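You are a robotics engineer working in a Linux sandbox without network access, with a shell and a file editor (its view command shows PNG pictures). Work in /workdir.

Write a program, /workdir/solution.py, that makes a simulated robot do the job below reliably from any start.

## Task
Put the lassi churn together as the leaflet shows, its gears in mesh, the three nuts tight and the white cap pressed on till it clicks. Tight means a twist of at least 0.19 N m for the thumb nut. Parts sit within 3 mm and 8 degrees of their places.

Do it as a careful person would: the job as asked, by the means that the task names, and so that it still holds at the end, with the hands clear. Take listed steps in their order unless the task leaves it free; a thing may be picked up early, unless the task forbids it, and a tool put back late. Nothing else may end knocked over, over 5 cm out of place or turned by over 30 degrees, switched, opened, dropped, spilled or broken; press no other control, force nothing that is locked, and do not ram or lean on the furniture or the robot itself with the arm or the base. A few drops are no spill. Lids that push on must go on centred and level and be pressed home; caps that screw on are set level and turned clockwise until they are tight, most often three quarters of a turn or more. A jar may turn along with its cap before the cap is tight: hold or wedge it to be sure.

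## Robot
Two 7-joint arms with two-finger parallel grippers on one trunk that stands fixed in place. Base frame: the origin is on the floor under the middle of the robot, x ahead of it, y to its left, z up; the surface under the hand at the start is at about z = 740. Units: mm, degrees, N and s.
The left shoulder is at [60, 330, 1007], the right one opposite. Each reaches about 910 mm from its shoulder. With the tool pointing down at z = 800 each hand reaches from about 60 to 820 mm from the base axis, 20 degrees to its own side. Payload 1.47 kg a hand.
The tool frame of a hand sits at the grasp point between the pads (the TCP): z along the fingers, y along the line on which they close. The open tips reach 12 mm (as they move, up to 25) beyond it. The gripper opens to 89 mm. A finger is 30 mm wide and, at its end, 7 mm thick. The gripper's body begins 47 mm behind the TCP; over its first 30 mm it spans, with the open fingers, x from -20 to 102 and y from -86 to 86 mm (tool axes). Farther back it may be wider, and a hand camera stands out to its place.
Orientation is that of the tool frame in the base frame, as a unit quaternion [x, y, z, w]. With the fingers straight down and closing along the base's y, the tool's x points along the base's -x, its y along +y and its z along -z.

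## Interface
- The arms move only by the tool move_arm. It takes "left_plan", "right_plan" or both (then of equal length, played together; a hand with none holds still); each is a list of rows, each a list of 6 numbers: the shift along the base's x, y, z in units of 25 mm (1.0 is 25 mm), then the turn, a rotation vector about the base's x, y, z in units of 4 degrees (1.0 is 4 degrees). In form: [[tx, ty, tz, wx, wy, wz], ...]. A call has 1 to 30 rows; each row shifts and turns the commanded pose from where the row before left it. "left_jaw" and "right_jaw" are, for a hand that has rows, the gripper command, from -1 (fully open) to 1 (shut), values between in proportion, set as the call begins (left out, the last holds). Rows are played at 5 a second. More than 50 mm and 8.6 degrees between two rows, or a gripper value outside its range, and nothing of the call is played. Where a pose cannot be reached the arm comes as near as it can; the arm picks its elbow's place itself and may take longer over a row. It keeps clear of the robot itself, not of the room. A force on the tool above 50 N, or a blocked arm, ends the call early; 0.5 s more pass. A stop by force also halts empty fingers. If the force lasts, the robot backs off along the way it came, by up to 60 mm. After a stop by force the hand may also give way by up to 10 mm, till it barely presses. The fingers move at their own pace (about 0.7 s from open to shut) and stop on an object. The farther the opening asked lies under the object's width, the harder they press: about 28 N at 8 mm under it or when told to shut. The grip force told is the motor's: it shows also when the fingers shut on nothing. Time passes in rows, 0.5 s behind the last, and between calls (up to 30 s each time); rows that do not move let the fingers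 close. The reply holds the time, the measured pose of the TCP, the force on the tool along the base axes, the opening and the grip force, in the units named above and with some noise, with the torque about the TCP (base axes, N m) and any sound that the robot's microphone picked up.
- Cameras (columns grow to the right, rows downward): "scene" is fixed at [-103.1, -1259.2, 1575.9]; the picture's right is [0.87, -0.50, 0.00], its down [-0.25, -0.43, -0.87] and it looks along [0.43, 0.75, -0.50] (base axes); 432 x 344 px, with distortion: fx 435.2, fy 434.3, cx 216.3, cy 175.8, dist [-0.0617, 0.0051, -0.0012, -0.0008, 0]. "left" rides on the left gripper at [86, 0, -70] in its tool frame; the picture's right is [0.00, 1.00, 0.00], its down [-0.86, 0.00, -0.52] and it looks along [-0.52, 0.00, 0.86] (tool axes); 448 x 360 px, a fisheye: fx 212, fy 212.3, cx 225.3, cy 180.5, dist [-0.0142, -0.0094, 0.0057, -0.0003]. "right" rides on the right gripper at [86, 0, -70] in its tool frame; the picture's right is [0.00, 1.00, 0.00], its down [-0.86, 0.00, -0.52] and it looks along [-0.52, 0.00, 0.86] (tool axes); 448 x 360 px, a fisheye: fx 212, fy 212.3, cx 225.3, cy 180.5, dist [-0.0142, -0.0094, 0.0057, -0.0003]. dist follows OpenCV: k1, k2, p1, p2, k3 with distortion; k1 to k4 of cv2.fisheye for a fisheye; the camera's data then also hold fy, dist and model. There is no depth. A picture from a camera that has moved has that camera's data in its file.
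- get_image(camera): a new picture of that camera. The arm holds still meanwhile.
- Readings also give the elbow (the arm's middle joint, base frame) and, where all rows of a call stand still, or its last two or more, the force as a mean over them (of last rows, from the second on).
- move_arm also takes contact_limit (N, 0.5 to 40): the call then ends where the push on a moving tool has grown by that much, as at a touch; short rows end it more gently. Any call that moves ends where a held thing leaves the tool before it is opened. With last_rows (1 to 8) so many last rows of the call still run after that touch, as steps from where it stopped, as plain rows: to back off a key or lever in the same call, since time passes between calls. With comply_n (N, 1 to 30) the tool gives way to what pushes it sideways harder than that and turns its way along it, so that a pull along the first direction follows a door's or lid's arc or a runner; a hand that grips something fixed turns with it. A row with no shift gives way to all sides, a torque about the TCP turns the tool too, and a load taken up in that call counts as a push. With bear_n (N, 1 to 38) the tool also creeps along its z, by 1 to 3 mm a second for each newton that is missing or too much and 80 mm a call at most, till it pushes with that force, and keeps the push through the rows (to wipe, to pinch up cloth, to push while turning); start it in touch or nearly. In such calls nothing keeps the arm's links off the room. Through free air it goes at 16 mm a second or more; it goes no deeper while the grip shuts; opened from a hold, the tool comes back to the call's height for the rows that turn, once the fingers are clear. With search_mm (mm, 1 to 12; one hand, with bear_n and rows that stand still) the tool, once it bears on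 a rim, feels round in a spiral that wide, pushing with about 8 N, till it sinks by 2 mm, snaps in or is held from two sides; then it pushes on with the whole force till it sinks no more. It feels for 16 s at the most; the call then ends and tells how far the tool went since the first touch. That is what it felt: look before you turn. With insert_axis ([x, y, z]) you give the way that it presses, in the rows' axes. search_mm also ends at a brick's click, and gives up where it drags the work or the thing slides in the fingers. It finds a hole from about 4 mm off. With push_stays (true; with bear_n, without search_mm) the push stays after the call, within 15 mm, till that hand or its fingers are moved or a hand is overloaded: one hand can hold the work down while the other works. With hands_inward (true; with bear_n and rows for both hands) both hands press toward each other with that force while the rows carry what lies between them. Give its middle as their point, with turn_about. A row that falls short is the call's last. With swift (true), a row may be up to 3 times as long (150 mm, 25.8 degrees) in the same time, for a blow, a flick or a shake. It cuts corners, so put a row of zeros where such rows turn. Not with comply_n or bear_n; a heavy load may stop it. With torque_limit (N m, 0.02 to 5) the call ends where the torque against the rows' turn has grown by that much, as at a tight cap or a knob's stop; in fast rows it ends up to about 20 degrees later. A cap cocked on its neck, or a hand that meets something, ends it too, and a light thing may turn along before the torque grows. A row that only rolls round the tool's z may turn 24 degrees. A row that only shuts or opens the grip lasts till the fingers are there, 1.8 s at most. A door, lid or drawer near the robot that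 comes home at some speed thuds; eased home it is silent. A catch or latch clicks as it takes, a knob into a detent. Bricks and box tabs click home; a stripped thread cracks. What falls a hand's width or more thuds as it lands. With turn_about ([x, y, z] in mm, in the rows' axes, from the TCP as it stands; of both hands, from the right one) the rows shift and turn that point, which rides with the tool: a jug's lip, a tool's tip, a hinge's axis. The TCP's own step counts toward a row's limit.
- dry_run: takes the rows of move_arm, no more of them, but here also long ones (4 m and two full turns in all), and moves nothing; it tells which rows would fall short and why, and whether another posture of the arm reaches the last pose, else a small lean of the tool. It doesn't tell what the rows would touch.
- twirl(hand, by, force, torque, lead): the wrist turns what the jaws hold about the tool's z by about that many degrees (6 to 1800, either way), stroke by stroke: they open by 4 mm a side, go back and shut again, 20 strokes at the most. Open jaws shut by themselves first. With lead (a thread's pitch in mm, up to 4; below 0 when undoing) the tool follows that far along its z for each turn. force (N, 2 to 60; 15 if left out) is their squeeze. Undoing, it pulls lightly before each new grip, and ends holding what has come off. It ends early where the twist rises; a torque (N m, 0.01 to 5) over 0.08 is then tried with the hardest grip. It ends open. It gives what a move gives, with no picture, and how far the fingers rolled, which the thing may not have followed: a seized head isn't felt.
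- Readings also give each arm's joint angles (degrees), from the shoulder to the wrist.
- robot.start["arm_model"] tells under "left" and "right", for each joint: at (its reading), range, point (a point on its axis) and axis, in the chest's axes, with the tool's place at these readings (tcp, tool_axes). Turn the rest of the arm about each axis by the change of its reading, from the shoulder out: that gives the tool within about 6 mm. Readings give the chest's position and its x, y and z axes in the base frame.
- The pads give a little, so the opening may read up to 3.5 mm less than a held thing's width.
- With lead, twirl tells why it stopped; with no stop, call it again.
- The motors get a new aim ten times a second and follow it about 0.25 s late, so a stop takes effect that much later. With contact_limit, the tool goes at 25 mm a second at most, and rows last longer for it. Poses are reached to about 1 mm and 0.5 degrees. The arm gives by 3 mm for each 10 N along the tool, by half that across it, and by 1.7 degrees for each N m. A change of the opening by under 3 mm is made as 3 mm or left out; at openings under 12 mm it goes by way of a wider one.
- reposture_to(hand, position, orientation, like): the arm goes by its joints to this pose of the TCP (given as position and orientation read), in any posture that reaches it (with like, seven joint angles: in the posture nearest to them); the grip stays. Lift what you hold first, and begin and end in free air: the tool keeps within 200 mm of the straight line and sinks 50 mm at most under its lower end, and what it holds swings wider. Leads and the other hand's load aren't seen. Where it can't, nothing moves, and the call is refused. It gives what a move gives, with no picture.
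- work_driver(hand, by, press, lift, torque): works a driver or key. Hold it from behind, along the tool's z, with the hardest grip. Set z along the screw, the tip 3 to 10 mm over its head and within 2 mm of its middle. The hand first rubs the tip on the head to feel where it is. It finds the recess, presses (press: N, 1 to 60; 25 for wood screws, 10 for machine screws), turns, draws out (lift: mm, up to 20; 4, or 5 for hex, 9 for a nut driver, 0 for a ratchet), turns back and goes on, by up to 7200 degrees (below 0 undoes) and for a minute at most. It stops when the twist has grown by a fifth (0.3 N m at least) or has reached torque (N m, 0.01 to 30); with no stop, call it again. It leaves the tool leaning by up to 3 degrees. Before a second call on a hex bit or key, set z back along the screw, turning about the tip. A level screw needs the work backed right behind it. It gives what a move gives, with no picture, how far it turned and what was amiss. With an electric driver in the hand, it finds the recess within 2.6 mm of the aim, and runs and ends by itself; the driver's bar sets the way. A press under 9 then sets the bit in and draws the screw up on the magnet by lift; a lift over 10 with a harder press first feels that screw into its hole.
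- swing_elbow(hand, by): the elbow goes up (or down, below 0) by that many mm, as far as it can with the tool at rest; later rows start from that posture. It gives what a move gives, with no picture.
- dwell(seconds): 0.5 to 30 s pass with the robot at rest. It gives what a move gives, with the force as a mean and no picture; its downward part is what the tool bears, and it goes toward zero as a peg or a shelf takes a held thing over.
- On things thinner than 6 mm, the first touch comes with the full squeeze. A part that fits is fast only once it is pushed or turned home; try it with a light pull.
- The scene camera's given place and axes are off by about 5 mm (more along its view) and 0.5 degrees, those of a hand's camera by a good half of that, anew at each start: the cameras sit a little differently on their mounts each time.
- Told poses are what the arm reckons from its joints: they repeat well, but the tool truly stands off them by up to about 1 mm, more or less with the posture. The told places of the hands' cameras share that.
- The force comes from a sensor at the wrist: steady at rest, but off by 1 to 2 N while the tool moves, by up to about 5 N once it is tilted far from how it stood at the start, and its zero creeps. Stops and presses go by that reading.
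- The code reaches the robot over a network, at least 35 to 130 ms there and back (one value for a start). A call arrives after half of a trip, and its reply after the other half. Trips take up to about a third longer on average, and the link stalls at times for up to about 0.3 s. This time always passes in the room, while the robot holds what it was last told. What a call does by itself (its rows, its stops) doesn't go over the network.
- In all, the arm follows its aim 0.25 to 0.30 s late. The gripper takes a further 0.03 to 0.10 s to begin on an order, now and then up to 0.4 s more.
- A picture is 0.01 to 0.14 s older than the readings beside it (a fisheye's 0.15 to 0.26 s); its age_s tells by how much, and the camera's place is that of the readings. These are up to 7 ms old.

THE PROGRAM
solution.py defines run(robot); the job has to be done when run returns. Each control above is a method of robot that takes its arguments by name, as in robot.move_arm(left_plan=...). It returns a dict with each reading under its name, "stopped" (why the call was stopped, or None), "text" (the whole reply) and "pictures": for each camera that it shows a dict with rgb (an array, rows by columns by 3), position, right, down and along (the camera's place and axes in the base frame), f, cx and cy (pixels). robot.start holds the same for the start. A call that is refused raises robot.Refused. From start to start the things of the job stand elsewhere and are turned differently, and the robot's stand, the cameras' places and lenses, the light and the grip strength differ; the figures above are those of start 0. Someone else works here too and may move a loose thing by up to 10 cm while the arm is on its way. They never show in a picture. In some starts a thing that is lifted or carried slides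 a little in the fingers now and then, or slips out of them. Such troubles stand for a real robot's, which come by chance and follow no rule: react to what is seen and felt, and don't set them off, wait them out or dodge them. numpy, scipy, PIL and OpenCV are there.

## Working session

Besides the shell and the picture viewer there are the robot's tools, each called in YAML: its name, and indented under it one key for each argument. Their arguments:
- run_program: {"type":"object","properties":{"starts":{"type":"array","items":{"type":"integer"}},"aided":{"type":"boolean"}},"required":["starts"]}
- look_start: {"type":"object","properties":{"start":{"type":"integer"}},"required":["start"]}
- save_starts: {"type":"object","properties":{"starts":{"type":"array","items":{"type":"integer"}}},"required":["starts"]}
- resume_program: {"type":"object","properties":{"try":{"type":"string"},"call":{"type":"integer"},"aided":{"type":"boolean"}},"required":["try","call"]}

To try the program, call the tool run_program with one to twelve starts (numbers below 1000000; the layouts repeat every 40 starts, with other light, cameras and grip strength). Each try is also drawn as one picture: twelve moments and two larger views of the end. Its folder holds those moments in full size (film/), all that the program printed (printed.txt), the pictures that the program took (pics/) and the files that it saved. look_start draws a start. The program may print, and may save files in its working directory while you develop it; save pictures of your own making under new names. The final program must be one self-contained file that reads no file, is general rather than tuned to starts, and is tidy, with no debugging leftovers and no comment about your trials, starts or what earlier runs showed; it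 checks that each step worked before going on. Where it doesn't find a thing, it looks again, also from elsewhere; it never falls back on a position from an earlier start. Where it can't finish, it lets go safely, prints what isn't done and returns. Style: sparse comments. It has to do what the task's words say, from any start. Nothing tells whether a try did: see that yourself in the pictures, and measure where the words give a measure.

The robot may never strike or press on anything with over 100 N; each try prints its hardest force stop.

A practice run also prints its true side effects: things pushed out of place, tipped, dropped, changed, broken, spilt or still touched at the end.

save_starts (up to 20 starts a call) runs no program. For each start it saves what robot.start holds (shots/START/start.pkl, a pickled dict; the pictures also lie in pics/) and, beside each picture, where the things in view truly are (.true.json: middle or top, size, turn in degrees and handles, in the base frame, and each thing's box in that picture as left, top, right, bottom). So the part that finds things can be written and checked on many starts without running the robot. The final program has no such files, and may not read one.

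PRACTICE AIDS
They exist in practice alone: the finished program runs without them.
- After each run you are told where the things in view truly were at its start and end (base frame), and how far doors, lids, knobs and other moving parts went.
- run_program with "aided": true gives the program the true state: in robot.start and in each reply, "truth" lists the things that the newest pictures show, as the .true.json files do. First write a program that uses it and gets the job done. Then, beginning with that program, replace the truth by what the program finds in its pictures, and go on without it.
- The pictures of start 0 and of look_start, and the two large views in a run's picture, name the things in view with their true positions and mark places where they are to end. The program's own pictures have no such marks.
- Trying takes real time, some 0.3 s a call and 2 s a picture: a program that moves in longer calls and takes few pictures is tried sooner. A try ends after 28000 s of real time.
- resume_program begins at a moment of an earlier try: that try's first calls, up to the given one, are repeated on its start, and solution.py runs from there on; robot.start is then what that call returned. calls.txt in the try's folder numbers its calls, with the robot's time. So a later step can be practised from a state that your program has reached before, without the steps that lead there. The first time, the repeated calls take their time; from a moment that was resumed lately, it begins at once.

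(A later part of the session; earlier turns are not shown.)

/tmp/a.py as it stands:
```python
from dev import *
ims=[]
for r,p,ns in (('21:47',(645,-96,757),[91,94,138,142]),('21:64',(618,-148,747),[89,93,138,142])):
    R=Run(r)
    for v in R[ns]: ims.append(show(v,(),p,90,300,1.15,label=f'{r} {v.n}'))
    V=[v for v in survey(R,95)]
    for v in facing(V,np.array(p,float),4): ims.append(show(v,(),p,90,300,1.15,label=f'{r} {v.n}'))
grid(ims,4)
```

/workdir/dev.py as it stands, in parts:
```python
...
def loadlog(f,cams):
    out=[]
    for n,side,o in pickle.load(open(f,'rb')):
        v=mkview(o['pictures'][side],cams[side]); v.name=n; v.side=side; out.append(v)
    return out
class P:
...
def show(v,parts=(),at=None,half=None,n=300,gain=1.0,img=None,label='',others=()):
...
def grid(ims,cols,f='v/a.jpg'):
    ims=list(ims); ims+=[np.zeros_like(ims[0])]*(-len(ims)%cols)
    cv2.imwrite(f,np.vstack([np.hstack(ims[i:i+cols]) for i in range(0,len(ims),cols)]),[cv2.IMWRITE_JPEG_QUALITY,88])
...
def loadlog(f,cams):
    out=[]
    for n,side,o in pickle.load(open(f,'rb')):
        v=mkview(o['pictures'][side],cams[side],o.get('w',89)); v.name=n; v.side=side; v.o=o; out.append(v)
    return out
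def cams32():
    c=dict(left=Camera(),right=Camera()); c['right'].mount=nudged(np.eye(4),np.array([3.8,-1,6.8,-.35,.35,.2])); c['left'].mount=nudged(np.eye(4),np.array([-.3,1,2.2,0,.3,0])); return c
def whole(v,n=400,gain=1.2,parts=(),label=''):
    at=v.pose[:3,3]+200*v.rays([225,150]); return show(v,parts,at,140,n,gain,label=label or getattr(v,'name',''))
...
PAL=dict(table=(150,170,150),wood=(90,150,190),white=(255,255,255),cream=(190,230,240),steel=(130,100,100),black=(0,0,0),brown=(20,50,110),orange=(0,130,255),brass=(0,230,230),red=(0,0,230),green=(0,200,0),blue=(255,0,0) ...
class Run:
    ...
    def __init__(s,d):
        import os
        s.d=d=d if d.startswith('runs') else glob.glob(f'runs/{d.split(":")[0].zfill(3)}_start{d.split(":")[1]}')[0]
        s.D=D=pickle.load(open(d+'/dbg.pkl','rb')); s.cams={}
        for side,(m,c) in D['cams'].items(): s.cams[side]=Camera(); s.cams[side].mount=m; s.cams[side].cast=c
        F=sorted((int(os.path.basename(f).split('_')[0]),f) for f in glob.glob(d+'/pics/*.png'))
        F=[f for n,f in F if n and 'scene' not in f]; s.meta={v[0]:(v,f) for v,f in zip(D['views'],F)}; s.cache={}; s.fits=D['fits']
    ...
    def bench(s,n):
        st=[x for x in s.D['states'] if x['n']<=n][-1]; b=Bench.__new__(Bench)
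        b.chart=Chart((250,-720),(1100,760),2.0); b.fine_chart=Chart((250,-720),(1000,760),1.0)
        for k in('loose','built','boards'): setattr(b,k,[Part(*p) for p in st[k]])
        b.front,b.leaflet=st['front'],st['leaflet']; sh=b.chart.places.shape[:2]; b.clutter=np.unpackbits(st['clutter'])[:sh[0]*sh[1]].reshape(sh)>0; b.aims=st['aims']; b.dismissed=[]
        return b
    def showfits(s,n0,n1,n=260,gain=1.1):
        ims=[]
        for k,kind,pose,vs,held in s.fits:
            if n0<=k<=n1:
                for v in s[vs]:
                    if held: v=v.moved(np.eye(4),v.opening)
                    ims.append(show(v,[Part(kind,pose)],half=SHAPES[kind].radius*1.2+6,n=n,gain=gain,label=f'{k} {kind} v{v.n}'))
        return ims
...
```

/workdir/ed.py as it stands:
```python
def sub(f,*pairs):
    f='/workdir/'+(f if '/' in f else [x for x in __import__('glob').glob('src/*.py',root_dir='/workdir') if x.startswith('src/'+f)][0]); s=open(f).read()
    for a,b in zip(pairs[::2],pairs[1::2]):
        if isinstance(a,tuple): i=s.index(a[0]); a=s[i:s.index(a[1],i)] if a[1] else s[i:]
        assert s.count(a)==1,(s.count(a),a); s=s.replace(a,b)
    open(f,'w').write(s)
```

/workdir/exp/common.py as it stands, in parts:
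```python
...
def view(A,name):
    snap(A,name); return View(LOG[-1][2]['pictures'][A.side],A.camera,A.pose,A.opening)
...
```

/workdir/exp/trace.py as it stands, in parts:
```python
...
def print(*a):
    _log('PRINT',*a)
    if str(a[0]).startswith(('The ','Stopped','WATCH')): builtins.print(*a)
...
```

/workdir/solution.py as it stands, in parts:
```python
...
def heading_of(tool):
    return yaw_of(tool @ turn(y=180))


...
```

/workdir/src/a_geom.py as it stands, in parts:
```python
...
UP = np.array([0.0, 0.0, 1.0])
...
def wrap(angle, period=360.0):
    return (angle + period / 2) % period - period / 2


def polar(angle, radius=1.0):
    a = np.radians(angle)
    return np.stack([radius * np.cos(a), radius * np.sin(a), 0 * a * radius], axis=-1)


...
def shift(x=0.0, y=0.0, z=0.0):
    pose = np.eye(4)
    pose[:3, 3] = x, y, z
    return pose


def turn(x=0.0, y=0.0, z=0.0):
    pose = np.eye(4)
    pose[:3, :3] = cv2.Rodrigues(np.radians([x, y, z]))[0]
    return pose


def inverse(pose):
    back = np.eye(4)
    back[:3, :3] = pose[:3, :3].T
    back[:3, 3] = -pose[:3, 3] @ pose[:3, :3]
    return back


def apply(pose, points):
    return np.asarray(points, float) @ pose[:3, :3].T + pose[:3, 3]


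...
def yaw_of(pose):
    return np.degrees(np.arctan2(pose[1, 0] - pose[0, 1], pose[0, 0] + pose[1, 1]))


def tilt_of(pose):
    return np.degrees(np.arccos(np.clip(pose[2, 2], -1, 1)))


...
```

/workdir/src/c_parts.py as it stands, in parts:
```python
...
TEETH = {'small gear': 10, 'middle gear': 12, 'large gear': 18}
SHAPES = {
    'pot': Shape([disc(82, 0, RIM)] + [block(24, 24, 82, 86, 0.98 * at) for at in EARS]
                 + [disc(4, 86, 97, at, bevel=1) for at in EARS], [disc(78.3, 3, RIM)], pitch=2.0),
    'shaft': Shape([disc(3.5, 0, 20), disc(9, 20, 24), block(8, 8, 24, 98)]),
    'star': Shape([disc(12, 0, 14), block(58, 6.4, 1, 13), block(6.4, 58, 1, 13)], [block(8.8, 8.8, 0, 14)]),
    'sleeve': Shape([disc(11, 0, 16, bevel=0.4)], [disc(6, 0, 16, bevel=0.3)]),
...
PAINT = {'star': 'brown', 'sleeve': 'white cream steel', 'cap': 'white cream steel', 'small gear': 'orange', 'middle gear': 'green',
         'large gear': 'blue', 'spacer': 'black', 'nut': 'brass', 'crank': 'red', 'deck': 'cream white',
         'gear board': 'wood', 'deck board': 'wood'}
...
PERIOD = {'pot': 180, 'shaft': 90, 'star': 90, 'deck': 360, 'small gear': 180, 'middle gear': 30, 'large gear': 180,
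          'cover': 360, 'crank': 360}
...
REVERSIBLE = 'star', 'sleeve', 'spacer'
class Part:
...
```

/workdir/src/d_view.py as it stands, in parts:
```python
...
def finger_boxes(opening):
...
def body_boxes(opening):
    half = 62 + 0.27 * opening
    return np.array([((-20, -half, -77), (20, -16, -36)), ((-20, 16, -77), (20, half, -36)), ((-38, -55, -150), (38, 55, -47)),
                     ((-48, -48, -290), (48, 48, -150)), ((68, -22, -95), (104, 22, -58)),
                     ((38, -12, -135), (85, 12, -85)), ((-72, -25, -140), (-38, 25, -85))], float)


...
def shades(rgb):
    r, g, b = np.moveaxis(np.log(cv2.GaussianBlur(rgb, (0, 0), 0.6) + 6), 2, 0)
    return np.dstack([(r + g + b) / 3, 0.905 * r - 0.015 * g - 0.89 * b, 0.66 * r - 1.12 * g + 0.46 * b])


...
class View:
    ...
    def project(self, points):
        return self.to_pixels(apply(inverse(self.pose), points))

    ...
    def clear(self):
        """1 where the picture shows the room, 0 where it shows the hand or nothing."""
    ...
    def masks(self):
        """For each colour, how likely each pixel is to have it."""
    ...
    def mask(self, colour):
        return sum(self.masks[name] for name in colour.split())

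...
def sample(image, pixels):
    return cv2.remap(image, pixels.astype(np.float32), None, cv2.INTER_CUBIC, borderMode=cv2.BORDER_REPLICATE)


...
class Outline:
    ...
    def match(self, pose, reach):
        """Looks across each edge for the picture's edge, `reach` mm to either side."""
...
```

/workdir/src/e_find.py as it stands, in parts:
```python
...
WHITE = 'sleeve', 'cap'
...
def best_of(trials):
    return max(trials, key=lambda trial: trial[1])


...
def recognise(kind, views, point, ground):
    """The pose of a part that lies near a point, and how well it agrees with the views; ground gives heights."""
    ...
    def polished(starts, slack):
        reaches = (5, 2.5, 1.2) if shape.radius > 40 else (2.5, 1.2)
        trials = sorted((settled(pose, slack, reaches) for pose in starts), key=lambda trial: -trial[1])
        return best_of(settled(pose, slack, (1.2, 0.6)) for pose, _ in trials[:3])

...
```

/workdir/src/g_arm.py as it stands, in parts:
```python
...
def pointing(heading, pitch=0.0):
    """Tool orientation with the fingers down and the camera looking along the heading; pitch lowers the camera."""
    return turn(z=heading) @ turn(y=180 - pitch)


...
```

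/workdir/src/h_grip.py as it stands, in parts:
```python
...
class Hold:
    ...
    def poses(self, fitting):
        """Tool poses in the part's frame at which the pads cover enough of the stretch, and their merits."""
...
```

View /workdir/v/a.jpg

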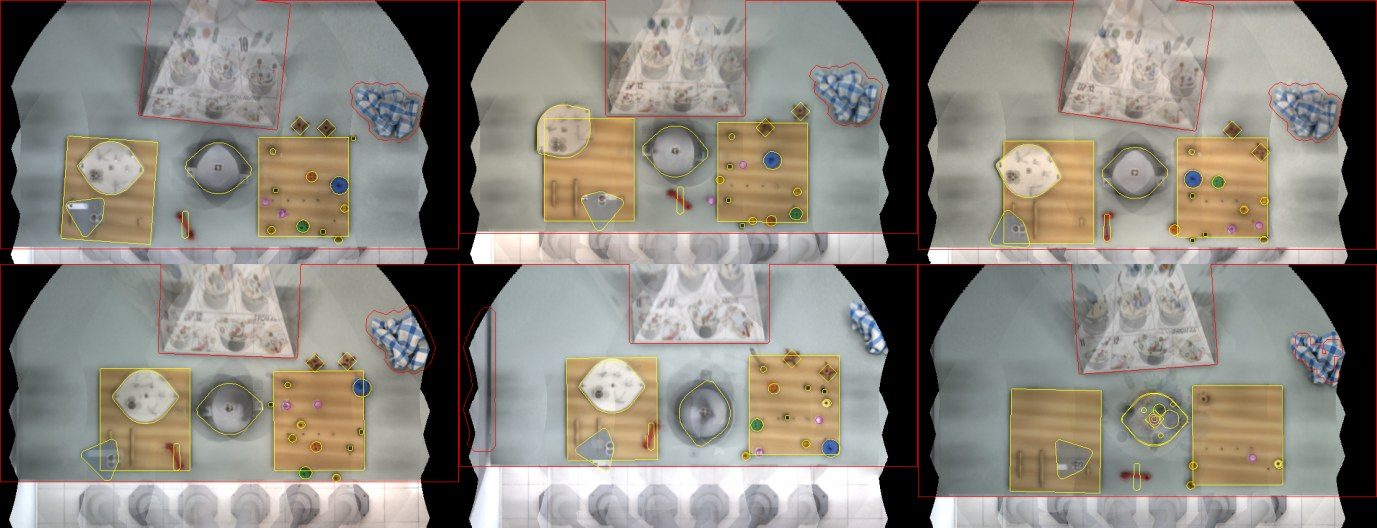

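```bash
cd /workdir && echo $PYTHONPATH; python - < /tmp/a.py && echo ok
```

```text
ok
```

View /workdir/v/a.jpg

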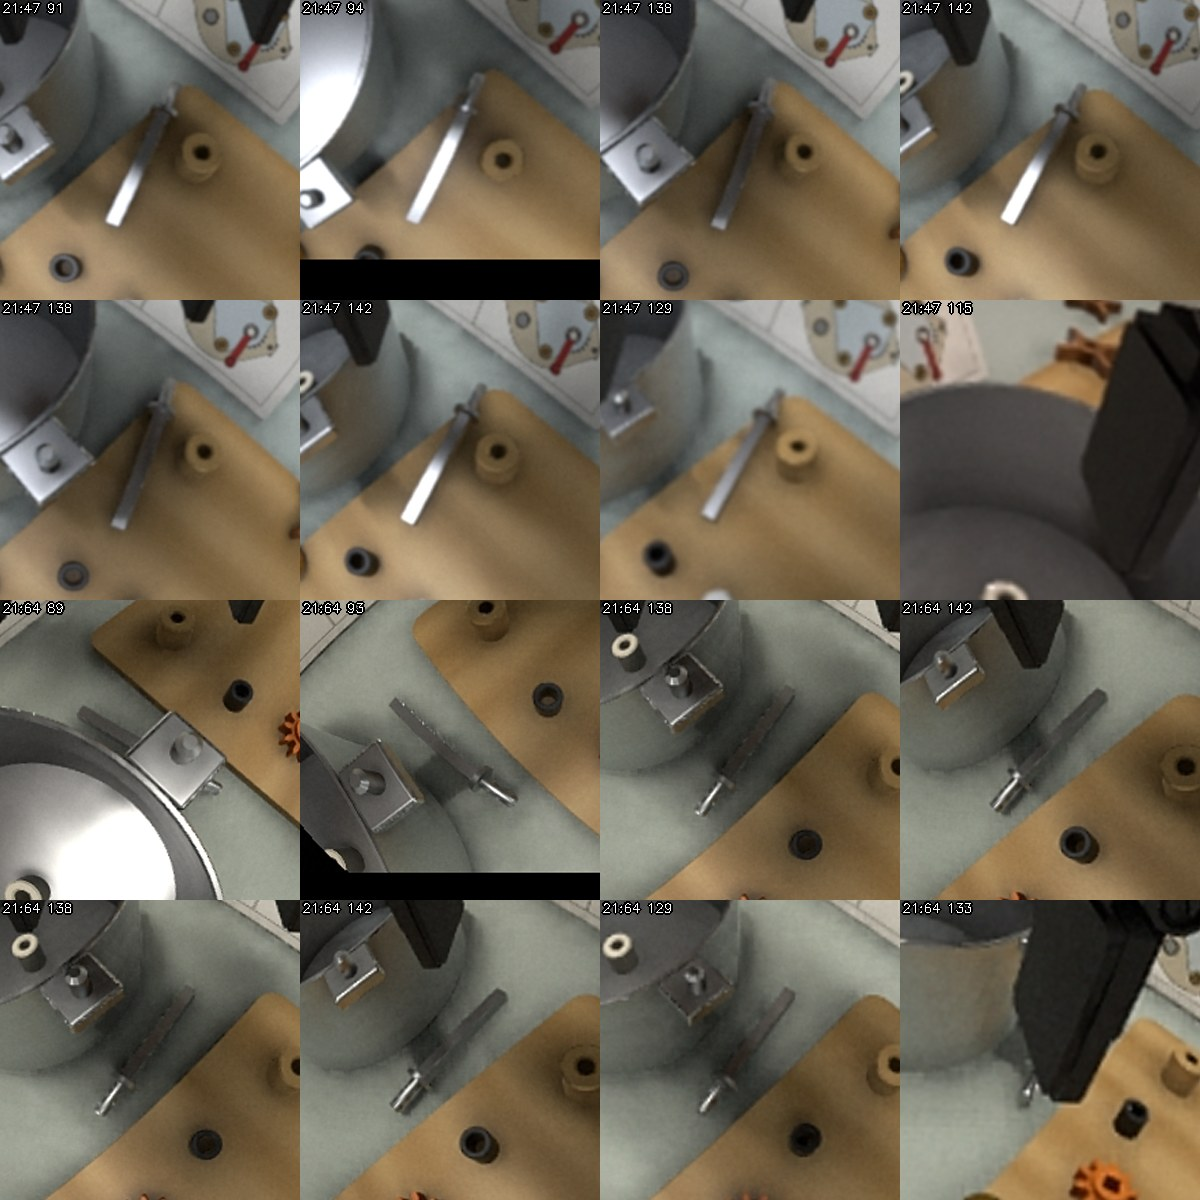

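```bash
cd /workdir && awk '$1>=285 && $1<=470' runs/021_start53/trace.txt | grep -vE "find_plate|survey|locate" | cut -c1-175 | head -70
```

```text
 287   437    recognise => small gear [284, 287] [361.  -67.9 746.8] y-81.4 t40.2 s0.73 ERR[-0.6 -0.4 -0.8] y-8.4 T21
 287   437   take right small gear [362.9 -45.4 773.6] h84 t40 hold [ 0. -0. 35.] h165 t0 w19 o35
 291   445    refit => small gear [291] d[ 1.3 -0.5 -0.  -0.   0.   5.7] s0.32 ov0.70 ERR[ 0.2 -0.9 -0.9] y-2.8 T21
 293   448    lower => -0.2 at [361.8 -45.7 773.3] h89 t40 F[ 0.2 -0.3  0.4]
 296   452   PRINT small gear: the fingers missed the small gear
 303   459    recognise => small gear [300, 303] [362.  -68.6 745.6] y-107.3 t44.6 s0.69 ERR[ 1.  -0.8 -2.4] y-38.3 T22
 303   459   take right small gear [366.7 -45.8 772.3] h-107 t40 hold [ 2.1  0.  35.4] h0 t5 w19 o35
 308   472    refit => small gear [308] d[-1.1 -3.9 -0.   0.   0.  -0.3] s0.21 ov0.40 ERR[-0.1 -4.7 -2.4] y-38.6 T22
 310   475    lower => -0.4 at [365.9 -50.  771.9] h-107 t40 F[0.3 0.  0.5]
 313   479   PRINT small gear: the fingers missed the small gear
 320   487    recognise => small gear [317, 320] [360.1 -64.6 749.5] y-116.3 t46.7 s0.52 ERR[ 2.  -0.4  1.3] y42.7 T22
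 367   568    recognise => small gear [364, 367] [363.2 -64.4 754. ] y11.3 t180.0 s0.65 ERR[ 0.2 -1.4 -6. ] y-9.7 T22
 367   568   take right small gear [366.3 -52.9 770.2] h-105 t30 hold [  3.7  11.4 -16.2] h72 t150 w34.6 o50.6
 371   580    refit => small gear [371] d[-0.  -0.7 -0.  -0.  -0.  -1.9] s0.21 ov0.47 ERR[ 0.1 -2.1 -6. ] y-15.4 T22
 373   583    lower => -0.6 at [366.9 -54.  769.6] h-107 t30 F[ 0.3 -0.5  0.4]
 374   585   take => w34.5 F[ 0.3 -0.4  0.5] grip 28.0
 376   586   refit => HELD small gear [376] d[ 1.  -0.2  0.  -0.  -0.   1.5] s0.21 ERR[-0.5 -0.4 -6.5] y-36.1 T22
 377   587   set_down [ 560.  -314.   767.4] y-177.4 t90.0 tool [ 555.7 -329.6  779.3] h-105 t60
 381   596       > move_arm {'contact_limit': 3} stopped in row 1 (right hand): the held thing left the tool
 381   596   PRINT small gear: the small gear slipped out of the fingers
 388   605    recognise => small gear [385, 388] [ 561.3 -307.3  764. ] y-126.2 t180.0 s0.01 ERR[21.3 50.7  0. ] y3.8 T180
 388   605    recognise => small gear [385, 388] [ 540.8 -359.8  764. ] y-164.6 t180.0 s1.05 ERR[ 0.8 -1.8  0. ] y-34.6 T180
 394   614    recognise => small gear [391, 394] [ 541.  -359.2  764. ] y-138.7 t180.0 s1.13 ERR[ 1.  -1.2  0. ] y-8.7 T180
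 394   614   take right small gear [ 540.1 -374.6  777.6] h-93 t60 hold [ 12.4  -9.  -13.6] h144 t120 w34.6 o50.6
 398   623    refit => small gear [398] d[-0.5  0.9 -0.   0.  -0.  -0.1] s0.24 ov0.11 ERR[ 0.6 -0.3  0. ] y38.4 T180
 398   623   PRINT small gear: the small gear is no longer where it was
 405   632    recognise => small gear [402, 405] [ 540.9 -359.4  764. ] y-172.3 t180.0 s1.15 ERR[ 0.9 -1.4  0. ] y-42.3 T180
 405   632   take right small gear [ 539.9 -374.8  777.6] h-94 t60 hold [ 12.4  -9.  -13.6] h144 t120 w34.6 o50.6
 409   640    refit => small gear [409] d[-0.3  1.   0.   0.  -0.  -0.1] s0.25 ov0.11 ERR[ 0.6 -0.4  0. ] y17.2 T180
 409   640   PRINT small gear: the small gear is no longer where it was
 416   649    recognise => small gear [413, 416] [ 541.1 -359.7  764. ] y66.5 t180.0 s1.15 ERR[ 1.1 -1.7  0. ] y16.5 T180
 416   649   take right small gear [ 540.1 -375.   777.6] h-94 t60 hold [ 12.4  -9.  -13.6] h144 t120 w34.6 o50.6
 420   658    refit => small gear [420] d[-0.4  1.4  0.   0.  -0.   0.1] s0.25 ov0.11 ERR[ 0.6 -0.3  0. ] y-38.9 T180
 420   658   PRINT small gear: the small gear is no longer where it was
 427   667    recognise => small gear [424, 427] [ 541.  -359.5  764. ] y-165.8 t180.0 s1.15 ERR[ 1.  -1.5  0. ] y-35.8 T180
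 427   667   take right small gear [ 540.  -374.9  777.6] h-94 t60 hold [ 12.4  -9.  -13.6] h144 t120 w34.6 o50.6
 431   676    refit => small gear [431] d[-0.6  1.2  0.   0.  -0.  -0.2] s0.24 ov0.11 ERR[ 0.4 -0.3  0. ] y37.6 T180
 431   676   PRINT small gear: the small gear is no longer where it was
 439   686    recognise => small gear [436, 439] [ 540.9 -359.4  764. ] y-76.8 t180.0 s1.13 ERR[ 0.9 -1.4  0. ] y-36.8 T180
 439   686   take right small gear [ 539.9 -374.7  777.6] h-94 t60 hold [ 12.4  -9.  -13.6] h144 t120 w34.6 o50.6
 443   695    refit => small gear [443] d[-0.3  1.   0.   0.   0.  -0. ] s0.25 ov0.11 ERR[ 0.6 -0.4  0. ] y-11.2 T180
 443   695   PRINT small gear: the small gear is no longer where it was
 450   704    recognise => small gear [447, 450] [ 541.  -359.3  764. ] y-173.0 t180.0 s1.14 ERR[ 1.  -1.3  0. ] y-43.0 T180
 450   704   take right small gear [ 540.  -374.6  777.6] h-94 t60 hold [ 12.4  -9.  -13.6] h144 t120 w34.6 o50.6
 454   713    refit => small gear [454] d[-0.5  1.  -0.   0.   0.   0.1] s0.25 ov0.10 ERR[ 0.5 -0.3 -0. ] y26.2 T180
 454   713   PRINT small gear: the small gear is no longer where it was
 461   722    recognise => small gear [458, 461] [ 541.1 -359.5  764. ] y-45.8 t180.0 s1.15 ERR[ 1.1 -1.5  0. ] y-5.8 T180
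 461   722   take right small gear [ 540.1 -374.8  777.6] h-94 t60 hold [ 12.4  -9.  -13.6] h144 t120 w34.6 o50.6
 465   731    refit => small gear [465] d[-0.6  1.2 -0.   0.   0.  -0.1] s0.25 ov0.11 ERR[ 0.5 -0.3 -0. ] y21.6 T180
 465   731   PRINT small gear: the small gear is no longer where it was
```

```bash
cd /workdir && python - <<'E'
from dev import *
R=Run('21:53')
ims=R.showfits(287,291,250)+R.showfits(303,303,250)+R.showfits(367,376,250)+R.showfits(394,398,250)
grid(ims,4)
E
```

```text
(no output)
```

View /workdir/v/a.jpg

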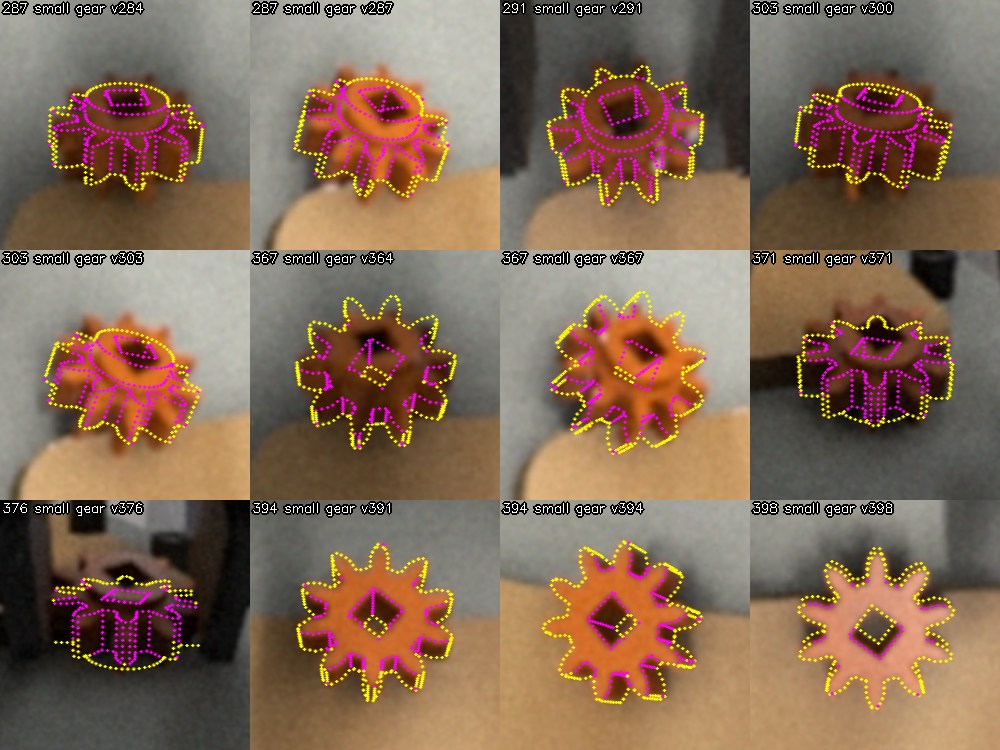

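```bash
cd /workdir && cat > cases.py <<'E'
from dev import *
import re,os
def cases(pattern='runs/0[2-9]?_start*'):
    out=[]
    for d in sorted(glob.glob(pattern)):
        if not os.path.exists(d+'/dbg.pkl'): continue
        R=None; k=0
        for l in open(d+'/trace.txt'):
            m=re.match(r' *(\d+) +\d+ +recognise => (.*?) \[([\d, ]+)\] \[(.*?)\] y(\S+) t(\S+) s(\S+) ERR\[(.*?)\] y(\S+) T(\d+)',l)
            if m:
                R=R or Run(d); n=int(m[1]); kind=m[2]; p=np.array(m[4].split(),float); err=np.array(m[8].split(),float)
                f=[f for f in R.fits if f[0]==n and f[1]==kind and np.allclose(f[2][:3,3],p,atol=.06)]
                if not f: continue
                mid=apply(f[0][2],SHAPES[kind].middle)
                out.append(dict(R=R,d=d[5:].replace('_start',':'),n=n,kind=kind,views=f[0][3],pose=f[0][2],s=float(m[7]),err=err,true=mid-err,T=int(m[10]),t=float(m[6]),yaw=float(m[5])-float(m[9])))
    return out
if __name__=='__main__':
    C=cases(); print(len(C))
    for c in C:
        if np.linalg.norm(c['err'])<15 and (abs(c['t']-c['T'])>6 and abs(180-c['t']-c['T'])>6 or c['s']<.7 or np.linalg.norm(c['err'])>3): print(c['d'],c['n'],c['kind'],c['s'],c['err'],c['t'],c['T'])
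    for k in PAINT:
        s=[c['s'] for c in C if c['kind']==k and np.linalg.norm(c['err'])<5]
        if s: print(k,len(s),np.percentile(s,[0,10,50]))
E
python cases.py; python - <<'E'
from dev import *
PAL['glass']=(255,200,150)
R=Run('21:53'); ims=[]
for n,p in [(284,(361,-64,752)),(287,(361,-64,752)),(364,(361,-64,752)),(371,(361,-64,752)),(398,(540,-358,757))]:
    v=R[n]; m=sum(v.masks[k][...,None]*np.array(PAL[k]) for k in PAL)
    ims.append(np.vstack([show(v,(),p,30,220),show(v,(),p,30,220,img=m)]))
    q=np.int32(v.project(np.array(p)+polar(np.arange(0,360,60),8)+5*UP)); print(n,(shades(v.rgb)-v.camera.cast)[q[:,1],q[:,0]][:,1:].T.round(2).tolist())
grid(ims,5)
E
```

```text
242
020:45 277 star 0.42 [-0.3 -0.2 -0.4] 0.0 0
021:45 345 middle gear 1.11 [ 0.4  0.  -5.1] 159.9 20
021:45 367 middle gear 0.95 [ 3.3 -1.7 -2.2] 90.0 90
021:45 590 spacer 0.59 [-0.1  1.5  0. ] 0.0 0
021:53 271 small gear 0.69 [ 0.9  0.2 -3.2] 44.8 22
021:53 287 small gear 0.73 [-0.6 -0.4 -0.8] 40.2 21
021:53 303 small gear 0.69 [ 1.  -0.8 -2.4] 44.6 22
021:53 320 small gear 0.52 [ 2.  -0.4  1.3] 46.7 22
021:53 367 small gear 0.65 [ 0.2 -1.4 -6. ] 180.0 22
021:77 119 small gear 0.86 [ 1.6 -0.7 -1.5] 50.3 35
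star 35 [0.42 0.94 1.07]
sleeve 14 [0.93 0.99 1.12]
cap 2 [0.86 0.87 0.9 ]
small gear 28 [0.52 0.72 1.15]
middle gear 13 [0.95 1.15 1.29]
large gear 11 [1.17 1.23 1.3 ]
spacer 41 [0.59 1.03 1.18]
nut 33 [1.07 1.13 1.22]
crank 12 [1.03 1.04 1.12]
284 [[1.149999976158142, 1.0700000524520874, 0.9700000286102295, 1.100000023841858, 1.6100000143051147, 1.440000057220459], [0.07999999821186066, 0.10999999940395355, 0.10999999940395355, 0.11999999731779099, -0.05000000074505806, -0.019999999552965164]]
287 [[1.5499999523162842, 1.4299999475479126, 1.4600000381469727, 1.6799999475479126, 1.409999966621399, 1.6200000047683716], [-0.05000000074505806, 0.029999999329447746, -0.0, -0.019999999552965164, 0.03999999910593033, -0.029999999329447746]]
364 [[1.059999942779541, 1.159999966621399, 0.9700000286102295, 1.0, 1.440000057220459, 1.4900000095367432], [0.10000000149011612, 0.10000000149011612, 0.10999999940395355, 0.14000000059604645, -0.019999999552965164, 0.009999999776482582]]
371 [[0.7699999809265137, 0.8799999952316284, 0.7799999713897705, 0.6700000166893005, 0.7599999904632568, 1.190000057220459], [0.1599999964237213, 0.17000000178813934, 0.18000000715255737, 0.14000000059604645, 0.1899999976158142, 0.28999999165534973]]
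398 [[0.6100000143051147, 0.6000000238418579, 0.550000011920929, 0.5, 0.5, 0.5299999713897705], [0.18000000715255737, 0.17000000178813934, 0.1599999964237213, 0.15000000596046448, 0.15000000596046448, 0.1599999964237213]]
```

View /workdir/v/a.jpg

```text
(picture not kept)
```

```bash
cd /workdir && cat ed.py && grep -n "PAINT" src/[a-y]_*.py | cut -c1-140; nproc; cat both.sh; cat t_find.py
```

```text
def sub(f,*pairs):
    f='/workdir/'+(f if '/' in f else [x for x in __import__('glob').glob('src/*.py',root_dir='/workdir') if x.startswith('src/'+f)][0]); s=open(f).read()
    for a,b in zip(pairs[::2],pairs[1::2]):
        if isinstance(a,tuple): i=s.index(a[0]); a=s[i:s.index(a[1],i)] if a[1] else s[i:]
        assert s.count(a)==1,(s.count(a),a); s=s.replace(a,b)
    open(f,'w').write(s)
src/c_parts.py:41:PAINT = {'star': 'brown', 'sleeve': 'white cream steel', 'cap': 'white cream steel', 'small gear': 'orange', 'middle gear'
src/c_parts.py:57:        self.shape, self.colour = SHAPES[kind], PAINT.get(kind)
src/e_find.py:30:        (layer,), _ = chart.lay(views, z, lambda view: [view.mask(PAINT[kind])])
src/e_find.py:45:    weights = view.mask(PAINT[kind]) * view.clear
src/e_find.py:84:        scores += sample(cv2.GaussianBlur(view.mask(PAINT[kind]), (0, 0), 1.5 * scale), pixels).mean(axis=1)
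src/e_find.py:98:    clear, mask = (np.clip(sample(image, pixels), 0, 1) for image in (view.clear, view.mask(PAINT[kind])))
src/e_find.py:157:    shape, colour = SHAPES[kind], None if kind in WHITE else PAINT[kind]
src/e_find.py:189:        return [view.mask(PAINT[kind])] if kind == 'deck' else [view.mask('glass steel white'), view.mask('glass steel whi
src/e_find.py:196:            pose, _ = fit(shape, shift(z=z) @ start, near, (6, 6, 5, 5, 5, 5), PAINT.get(kind), reaches=(7, 4, 2))
src/f_bench.py:57:        for kinds in [[kind] for kind in PAINT if kind in PATCH and kind not in WHITE] + [['crank'], WHITE]:
2
export OMP_NUM_THREADS=1 OPENBLAS_NUM_THREADS=1; rm -f v/a.jpg /tmp/ims?.pkl; timeout 560 python3 $1 0 & timeout 560 python3 $1 1; wait
python3 -c "
exec(open('dev.py').read())
a=sum((pickle.load(open(f'/tmp/ims{i}.pkl','rb')) for i in (0,1)),[]); grid(a[:48],1400//a[0].shape[1])"
exec(open('dev.py').read())
ims=[]
for d in RUNS[int(sys.argv[1])::2]:
    A=loadrun(d); V=[v for v in A if v.name=='survey']; T=pickle.load(open(d+'/truth.pkl','rb')); t0=time.time()
    tt=lambda k:[t for t in T.values() if KIND(t['name'])==k]
    B=Bench(V); e=between(tpose(tt('pot')[0]),B.pot.pose)
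    o=f"{d[-2:]} {time.time()-t0:.0f}s front {B.front-B.boards[0].pose[0,3]:.0f} leaf {B.leaflet[:2,3]} clut {B.clutter.sum()} pot {e[:2]} {wrap(yaw_of(B.pot.pose)-tt('pot')[0]['yaw'],180):.1f} "
    o+=' '.join(p.kind[:3]+(f"{e:.0f}" if (e:=min([apart(p.middle,t['centre']) for t in tt(p.kind)]+[99]))<20 else f'?{p.middle[:2].round()}') for p in B.loose)+'\n   '
    t0=time.time()
    for k,t in T.items():
        kind=KIND(k[0]); vs=[v for v in A if v.name==k]
        if vs and (kind in PATCH or kind=='crank'):
            p,s=recognise(kind,vs,np.array(t['centre'])+[3,-3,0],B.ground); err=np.linalg.norm(apply(p,SHAPES[kind].middle)-t['centre']); dy=wrap(yaw_of(p)-t['yaw'],{180:90}.get(PERIOD[kind],PERIOD[kind])) if kind in PERIOD else 0
            if t['tilt']>5 or tilt_of(p)>2 or err>2.5 or abs(dy)>2 or s<.8:
                o+=f"{kind[:3]} {tilt_of(p):.0f}/{t['tilt']} e{err:.1f} y{dy:.0f} s{s:.2f}; "
                if abs(tilt_of(p)-t['tilt'])>4 or t['tilt']>30 or abs(dy)>3: ims+=[show(v,[Part(kind,p)],n=170,gain=1.4,label=f"{d[-2:]} {tilt_of(p):.0f}/{t['tilt']}") for v in vs]
            for v in vs: v.__dict__.pop('masks',None)
    print(o,f'{time.time()-t0:.0f}s')
pickle.dump(ims,open(f'/tmp/ims{sys.argv[1]}.pkl','wb'))
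```

```bash
cd /workdir
python - <<'E'
from ed import sub
sub('c_', "# The least turn about", """# Glare and blurred rims shift some colours into a neighbouring one; from close by that counts too.
TINT = {**PAINT, 'small gear': 'orange brown', 'star': 'brown orange', 'crank': 'red brown'}
# The least turn about""", "SHAPES[kind], PAINT.get(kind)", "SHAPES[kind], TINT.get(kind)")
sub('e_', "weights = view.mask(PAINT[kind])", "weights = view.mask(TINT[kind])",
 "cv2.GaussianBlur(view.mask(PAINT[kind])", "cv2.GaussianBlur(view.mask(TINT[kind])",
 "(view.clear, view.mask(PAINT[kind]))", "(view.clear, view.mask(TINT[kind]))",
 "None if kind in WHITE else PAINT[kind]", "None if kind in WHITE else TINT[kind]")
E
cat > t_rec.py <<'E'
from cases import *
import dev
C=[c for c in cases() if np.linalg.norm(c['err'])<15]
C=[c for k,c in enumerate(C) if c['T']>3 or k%7==0]
seen={}; D=[]
for c in C:
    key=(c['d'],c['kind'],tuple((c['true']/10).round()),c['T']//10); seen[key]=seen.get(key,0)+1
    if seen[key]<=(5 if c['T']!=180 else 1): D.append(c)
ims=[]; t0=time.time(); n=0; E=[]
for c in D[int(sys.argv[1])::2]:
    R,kind=c['R'],c['kind']; vs=R[c['views']]; B=R.bench(c['n'])
    p,s=recognise(kind,vs,c['true']+[3,-3,0],B.ground); err=np.linalg.norm(apply(p,SHAPES[kind].middle)-c['true']); t=tilt_of(p); n+=1
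    dy=wrap(yaw_of(p)-c['yaw'],{180:90}.get(PERIOD[kind],PERIOD[kind])) if kind in PERIOD and c['T']<60 else 0
    dt=min(abs(t-c['T']),abs(180-t-c['T']) if kind in REVERSIBLE else 999); E.append((err,dt,s))
    if dt>4 or err>2.8 or abs(dy)>4 or s<.8:
        print(f"{c['d']} {c['n']} {kind} {t:.0f}/{c['T']} e{err:.1f} y{dy:.0f} s{s:.2f} (was {c['t']:.0f} s{c['s']})")
        ims+=[show(v,[Part(kind,p)],n=170,gain=1.3,label=f"{c['d']} {t:.0f}/{c['T']}") for v in vs]
    R.cache.clear()
print(n,'cases',round((time.time()-t0)/n,1),'s each',np.median(E,axis=0))
pickle.dump(ims,open(f'/tmp/ims{sys.argv[1]}.pkl','wb'))
E
bash both.sh t_rec.py
```

```text
021:41 738 crank 0/0 e1.4 y1 s0.67 (was 0 s1.11)
021:45 345 middle gear 160/20 e5.1 y6 s1.11 (was 160 s1.11)
021:45 1126 crank 17/20 e2.6 y-0 s0.66 (was 17 s1.03)
021:49 849 crank 0/6 e3.8 y3 s0.64 (was 6 s1.05)
021:53 303 small gear 157/22 e6.8 y13 s0.89 (was 45 s0.69)
021:53 367 small gear 180/22 e6.2 y-41 s0.69 (was 180 s0.65)
021:77 119 small gear 133/35 e5.7 y2 s0.86 (was 50 s0.86)
021:77 788 crank 8/6 e0.8 y-0 s0.74 (was 7 s1.14)
34 cases 1.9 s each [1.58 0.43 1.12]
020:44 774 crank 9/6 e1.8 y-0 s0.68 (was 6 s1.12)
021:45 367 middle gear 90/90 e4.3 y0 s0.94 (was 90 s0.95)
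021:49 430 spacer 85/90 e2.3 y0 s1.02 (was 85 s1.02)
021:53 287 small gear 0/21 e1.4 y-17 s0.72 (was 40 s0.73)
021:53 320 small gear 22/22 e1.0 y-2 s0.79 (was 47 s0.52)
021:58 860 crank 12/13 e1.0 y2 s0.72 (was 13 s1.04)
021:77 764 crank 0/85 e9.0 y0 s0.31 (was 86 s1.13)
34 cases 2.2 s each [1.48 0.17 1.13]
```

```bash
cd /workdir && python - <<'E'
from ed import sub
sub('c_', ", 'crank': 'red brown'}", "}")
sub('e_', """    period, step = PERIOD.get(kind, 1), {'small gear': 9, 'middle gear': 7.5, 'large gear': 5}.get(kind, 12)
""", """    period, step = (360 / TEETH[kind], 90 / TEETH[kind]) if kind in TEETH else (PERIOD.get(kind, 1), 12)
""",
"""    leaning = polished(poses[:30], (4, 4, 4, 15, 15, 15))
""", """    leaning = polished(poses[:30], (4, 4, 4, 15, 15, 15))
    for _ in range(2):
        about = leaning[0] @ shift(*shape.solids[0].middle)
        starts = [about @ flip @ turn(*lean) @ inverse(about) @ leaning[0]
                  for flip in (turn(), turn(x=180)) for lean in np.r_[np.zeros((1, 3)), polar(np.arange(0, 360, 60), 14)]]
        leaning = best_of([leaning, polished(starts, (4, 4, 4, 15, 15, 15))])
""")
sub('b_', """        self.circle = None
""", """        self.circle = None
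        self.middle = np.r_[self.outline.mean(axis=0), (z0 + z1) / 2]
""")
E
bash both.sh t_rec.py
```

```text
34 cases 2.7 s each [1.48 0.35 1.14]
021:49 430 spacer 85/90 e2.3 y0 s1.02 (was 85 s1.02)
021:49 828 crank 8/8 e2.9 y-0 s1.15 (was 8 s1.15)
021:53 320 small gear 21/22 e1.0 y-2 s0.79 (was 47 s0.52)
34 cases 3.2 s each [1.46 0.19 1.15]
```

```bash
cd /workdir; cat exp/common.py | head -40; cat build.sh; python - <<'E'
from dev import *
V=loadlog('runs/007_start32/log.pkl',cams32())
print([(v.name,v.side) for v in V[8:16]])
grid([whole(v,450,1.5) for v in V[11:16]],3)
E
```

```text
import pickle
np.set_printoptions(precision=1,suppress=True,linewidth=170)
LOG=[]
def extra(A): return ' | '.join(l for l in A.text.split('\n') if not l.startswith(('left_','right_','chest','time_s','left joints','right joints')))
def st(A,tag): print(tag,A.pose[:3,3],'hd',round(heading_of(A.pose),1),'F',A.force,'M',A.moment.round(2).tolist(),'w',A.opening,extra(A)[:330])
def truth(robot,*names):
    for t in robot.dwell(seconds=.5).get('truth',[]):
        if any(n in t['name'] for n in names): print('   T',t['name'],t['centre'],t['yaw'],t['tilt'],t['foot_top_z'])
def snap(A,name):
    A.play(np.zeros((2,6))); o=A.robot.get_image(camera=A.side); o['hand']=A.pose; o['w']=A.opening; LOG.append((name,A.side,o)); pickle.dump(LOG,open('log.pkl','wb'))
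def over(A,x,y,hd,z=950):
    if A.pose[2,3]<z-5: A.move(shift(z=z-A.aim[2,3])@A.aim)
    A.swing(shift(x,y,z)@pointing(hd))
def toz(A,z,**k): return A.move(shift(z=z-A.aim[2,3])@A.aim,**k)
def pick(A,x,y,ztip,hd,w,name,more=16):
    over(A,x,y,hd); z=ztip+tip_reach(w); toz(A,z+25,opening=w+more); toz(A,z,pace=5,contact_limit=3); A.set_fingers(0); st(A,'pick '+name); toz(A,z+30,pace=8,rest=2); st(A,' lifted')
def arms(robot):
    L=Arm(robot,'left'); R=Arm(robot,'right')
    R.camera.mount=nudged(np.eye(4),np.array([3.8,-1,6.8,-.35,.35,.2])); L.camera.mount=nudged(np.eye(4),np.array([-.3,1,2.2,0,.3,0])); return L,R
def view(A,name):
    snap(A,name); return View(LOG[-1][2]['pictures'][A.side],A.camera,A.pose,A.opening)
def seen(v,name,guess,slack=(4,4,.01,.01,.01,3),r=2,others=()):
    p,s=max((fit(SHAPES[name],shift(x,y)@guess,[v],slack,reaches=(2,1,.5),expected=guess,others=others) for x,y in ((0,0),(r,0),(-r,0),(0,r),(0,-r))),key=lambda a:a[1])
    print('   seen',name,p[:3,3],between(guess,p),round(s,2)); return p
def take(A,name,guess,hd,w,ztip,at=(0,0,0),more=14):
    c=apply(guess,at); over(A,c[0],c[1],hd); z=guess[2,3]+ztip+tip_reach(w); toz(A,z+22,opening=w+more)
    p=seen(view(A,'pre '+name),name,guess); c=apply(p,at)
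    A.move(shift(c[0],c[1],z+15)@pointing(hd)); toz(A,z,pace=5,contact_limit=3); A.set_fingers(0); st(A,'pick '+name); G=inverse(A.pose)@p; G[1,3]-=apply(G,at)[1]
    toz(A,z+30,pace=8,rest=2); st(A,' lifted'); return G
def put(A,G,goal,clear,lim=2):
    T=goal@inverse(G); A.move(shift(z=clear)@T); A.move(shift(z=-2)@T,pace=1.5,contact_limit=lim); left=A.pose[2,3]-T[2,3]; print('  put left',round(left,1),A.pose[:3,3],A.force,A.moment.tolist()); return left
def shaft_top(v,foot):
    p=seen(v,'shaft',foot,(.5,.5,.3,2,2,5)); return apply(p,[0,0,98]),yaw_of(p)
#!/bin/bash
# build.sh [extra files...]
cd /workdir; cat src/[a-y]_*.py "$@" > solution.py; python3 -m py_compile solution.py
[('shaftheld', 'right'), ('shaftheld', 'right'), ('shaftheld', 'right'), ('other', 'left'), ('other', 'left'), ('other', 'left'), ('other', 'left'), ('other', 'left')]
```

View /workdir/v/a.jpg

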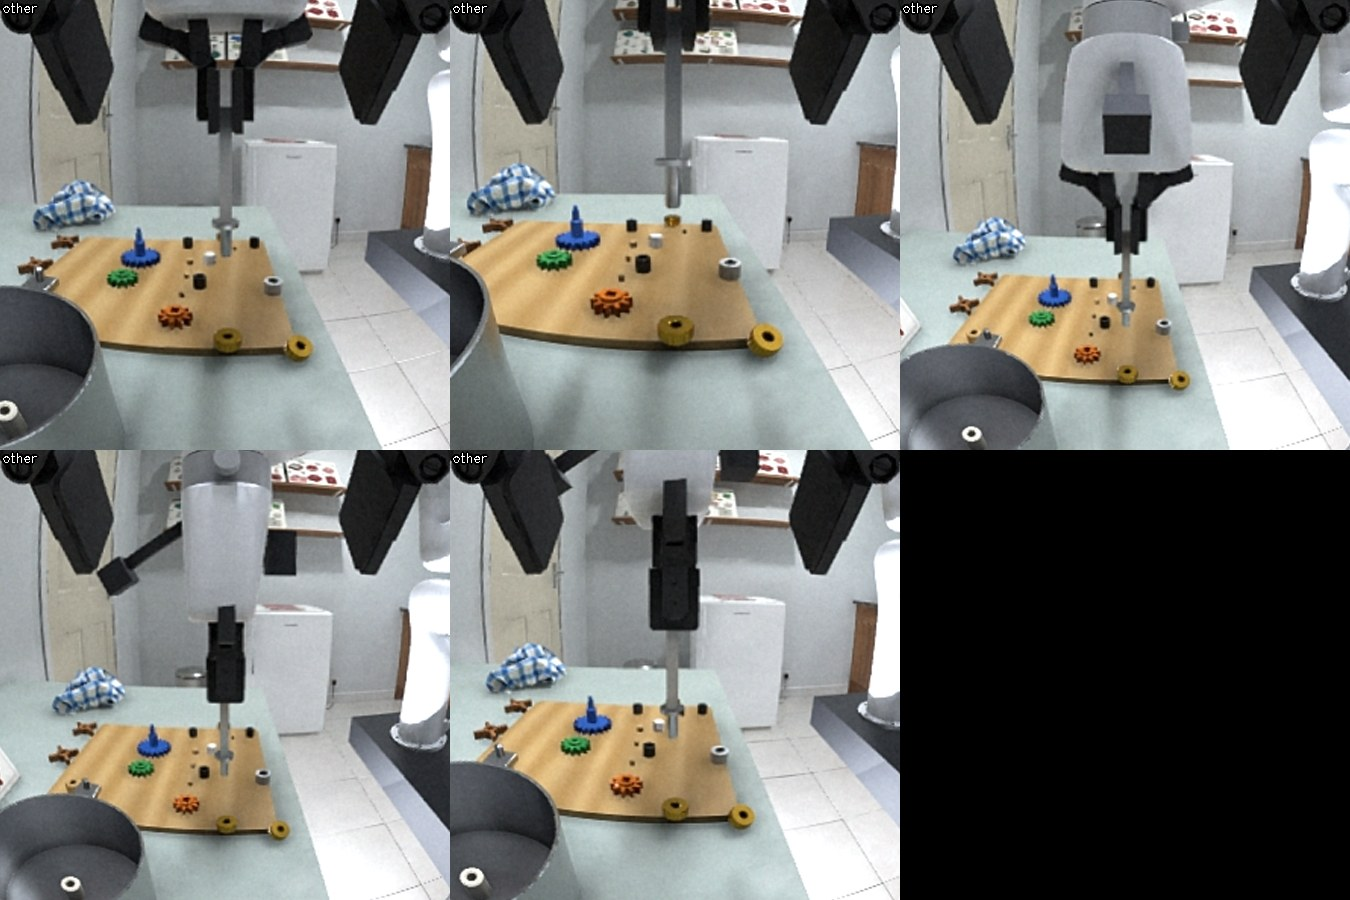

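```bash
cd /workdir && python - <<'E'
from dev import *
V=loadlog('runs/007_start32/log.pkl',cams32())
print([k for k in V[13].o]); 
for v in V[8:16]: print(v.side,v.hand[:3,3],heading_of(v.hand))
E
grep -n "other" -B6 runs/007_start32/solution.py | tail -22 | cut -c1-220
```

```text
['stopped', 'text', 'taken', 'pictures']
right [ 659.68 -168.99  858.29] 89.88507358973652
right [ 660.25 -169.37  960.81] 89.8661014506093
right [449.6  -99.53 960.79] -90.21245391009491
left [449.05  -0.59 960.75] -90.26346963981172
left [448.05 -45.69 914.56] -90.14727751549327
left [ 449.97   60.91 1060.14] -90.09095091340824
left [ 449.99   60.51 1059.85] -90.13220686747425
left [448.67   9.21 990.15] -90.12828928653386
79-    view(L,'ear',[597,-97,830],100,45,0,15)
80-    view(L,'ear',[597,93,830],110,55,-90,25)
81-    L.go([*L.p[:2],960]); L.jump([430,200,960],down(-90))
82-    R.jump([660,-170,920],down(90)); R.go([660,-170,858],jaw=30); R.go(R.p,jaw=0,hold=5); print('shaft',R.w,R.g,R.f)
83-    snap(R,'shaftheld'); R.go([660,-170,960],step=10,hold=3); print(R.f); snap(R,'shaftheld')
84-    R.jump([450,-100,960],down(-90)); snap(R,'shaftheld')
85:    L.jump([450,0,960],down(-90,50)); snap(L,'other'); L.go([450,-45,915]); snap(L,'other');L.go([450,60,1060]); snap(L,'other')
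86:    R.jump([450,-100,960],down(180)); snap(L,'other'); L.go([450,10,990]); snap(L,'other')
```

```bash
cd /workdir && python - <<'E'
from dev import *
V=loadlog('runs/007_start32/log.pkl',cams32())
ims=[]
for v,hd,ax in ((V[13],-90,1),(V[14],180,0)):
    T=shift(449.8,-99.7,960.6)@pointing(hd); s=3.2
    a,z=np.meshgrid(np.arange(-90,115,1/s),np.arange(-170,35,1/s)); P=np.zeros(a.shape+(3,)); P[...,ax]=a; P[...,2]=z
    im=np.ascontiguousarray(np.clip(sample(v.raw.astype('f'),v.project(apply(T,P)))**.7*6,0,255).astype(np.uint8)[...,::-1])
    for lo,hi in np.r_[finger_boxes(8),body_boxes(8)]:
        cv2.rectangle(im,(int((lo[ax]+90)*s),int((lo[2]+170)*s)),(int((hi[ax]+90)*s),int((hi[2]+170)*s)),(0,255,255),1)
    for k in range(-80,115,20): cv2.putText(im,str(k),(int((k+90)*s)-10,650),0,.4,(0,0,255)); cv2.line(im,(int((k+90)*s),630),(int((k+90)*s),638),(0,0,255))
    for k in range(-160,30,20): cv2.putText(im,f'-{k}'[1:],(8,int((k+170)*s)+4),0,.4,(0,0,255)); cv2.line(im,(0,int((k+170)*s)),(6,int((k+170)*s)),(0,0,255))
    ims.append(im)
grid(ims,2)
E
```

```text
<stdin>:7: RuntimeWarning: invalid value encountered in power
<stdin>:7: RuntimeWarning: invalid value encountered in cast
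```

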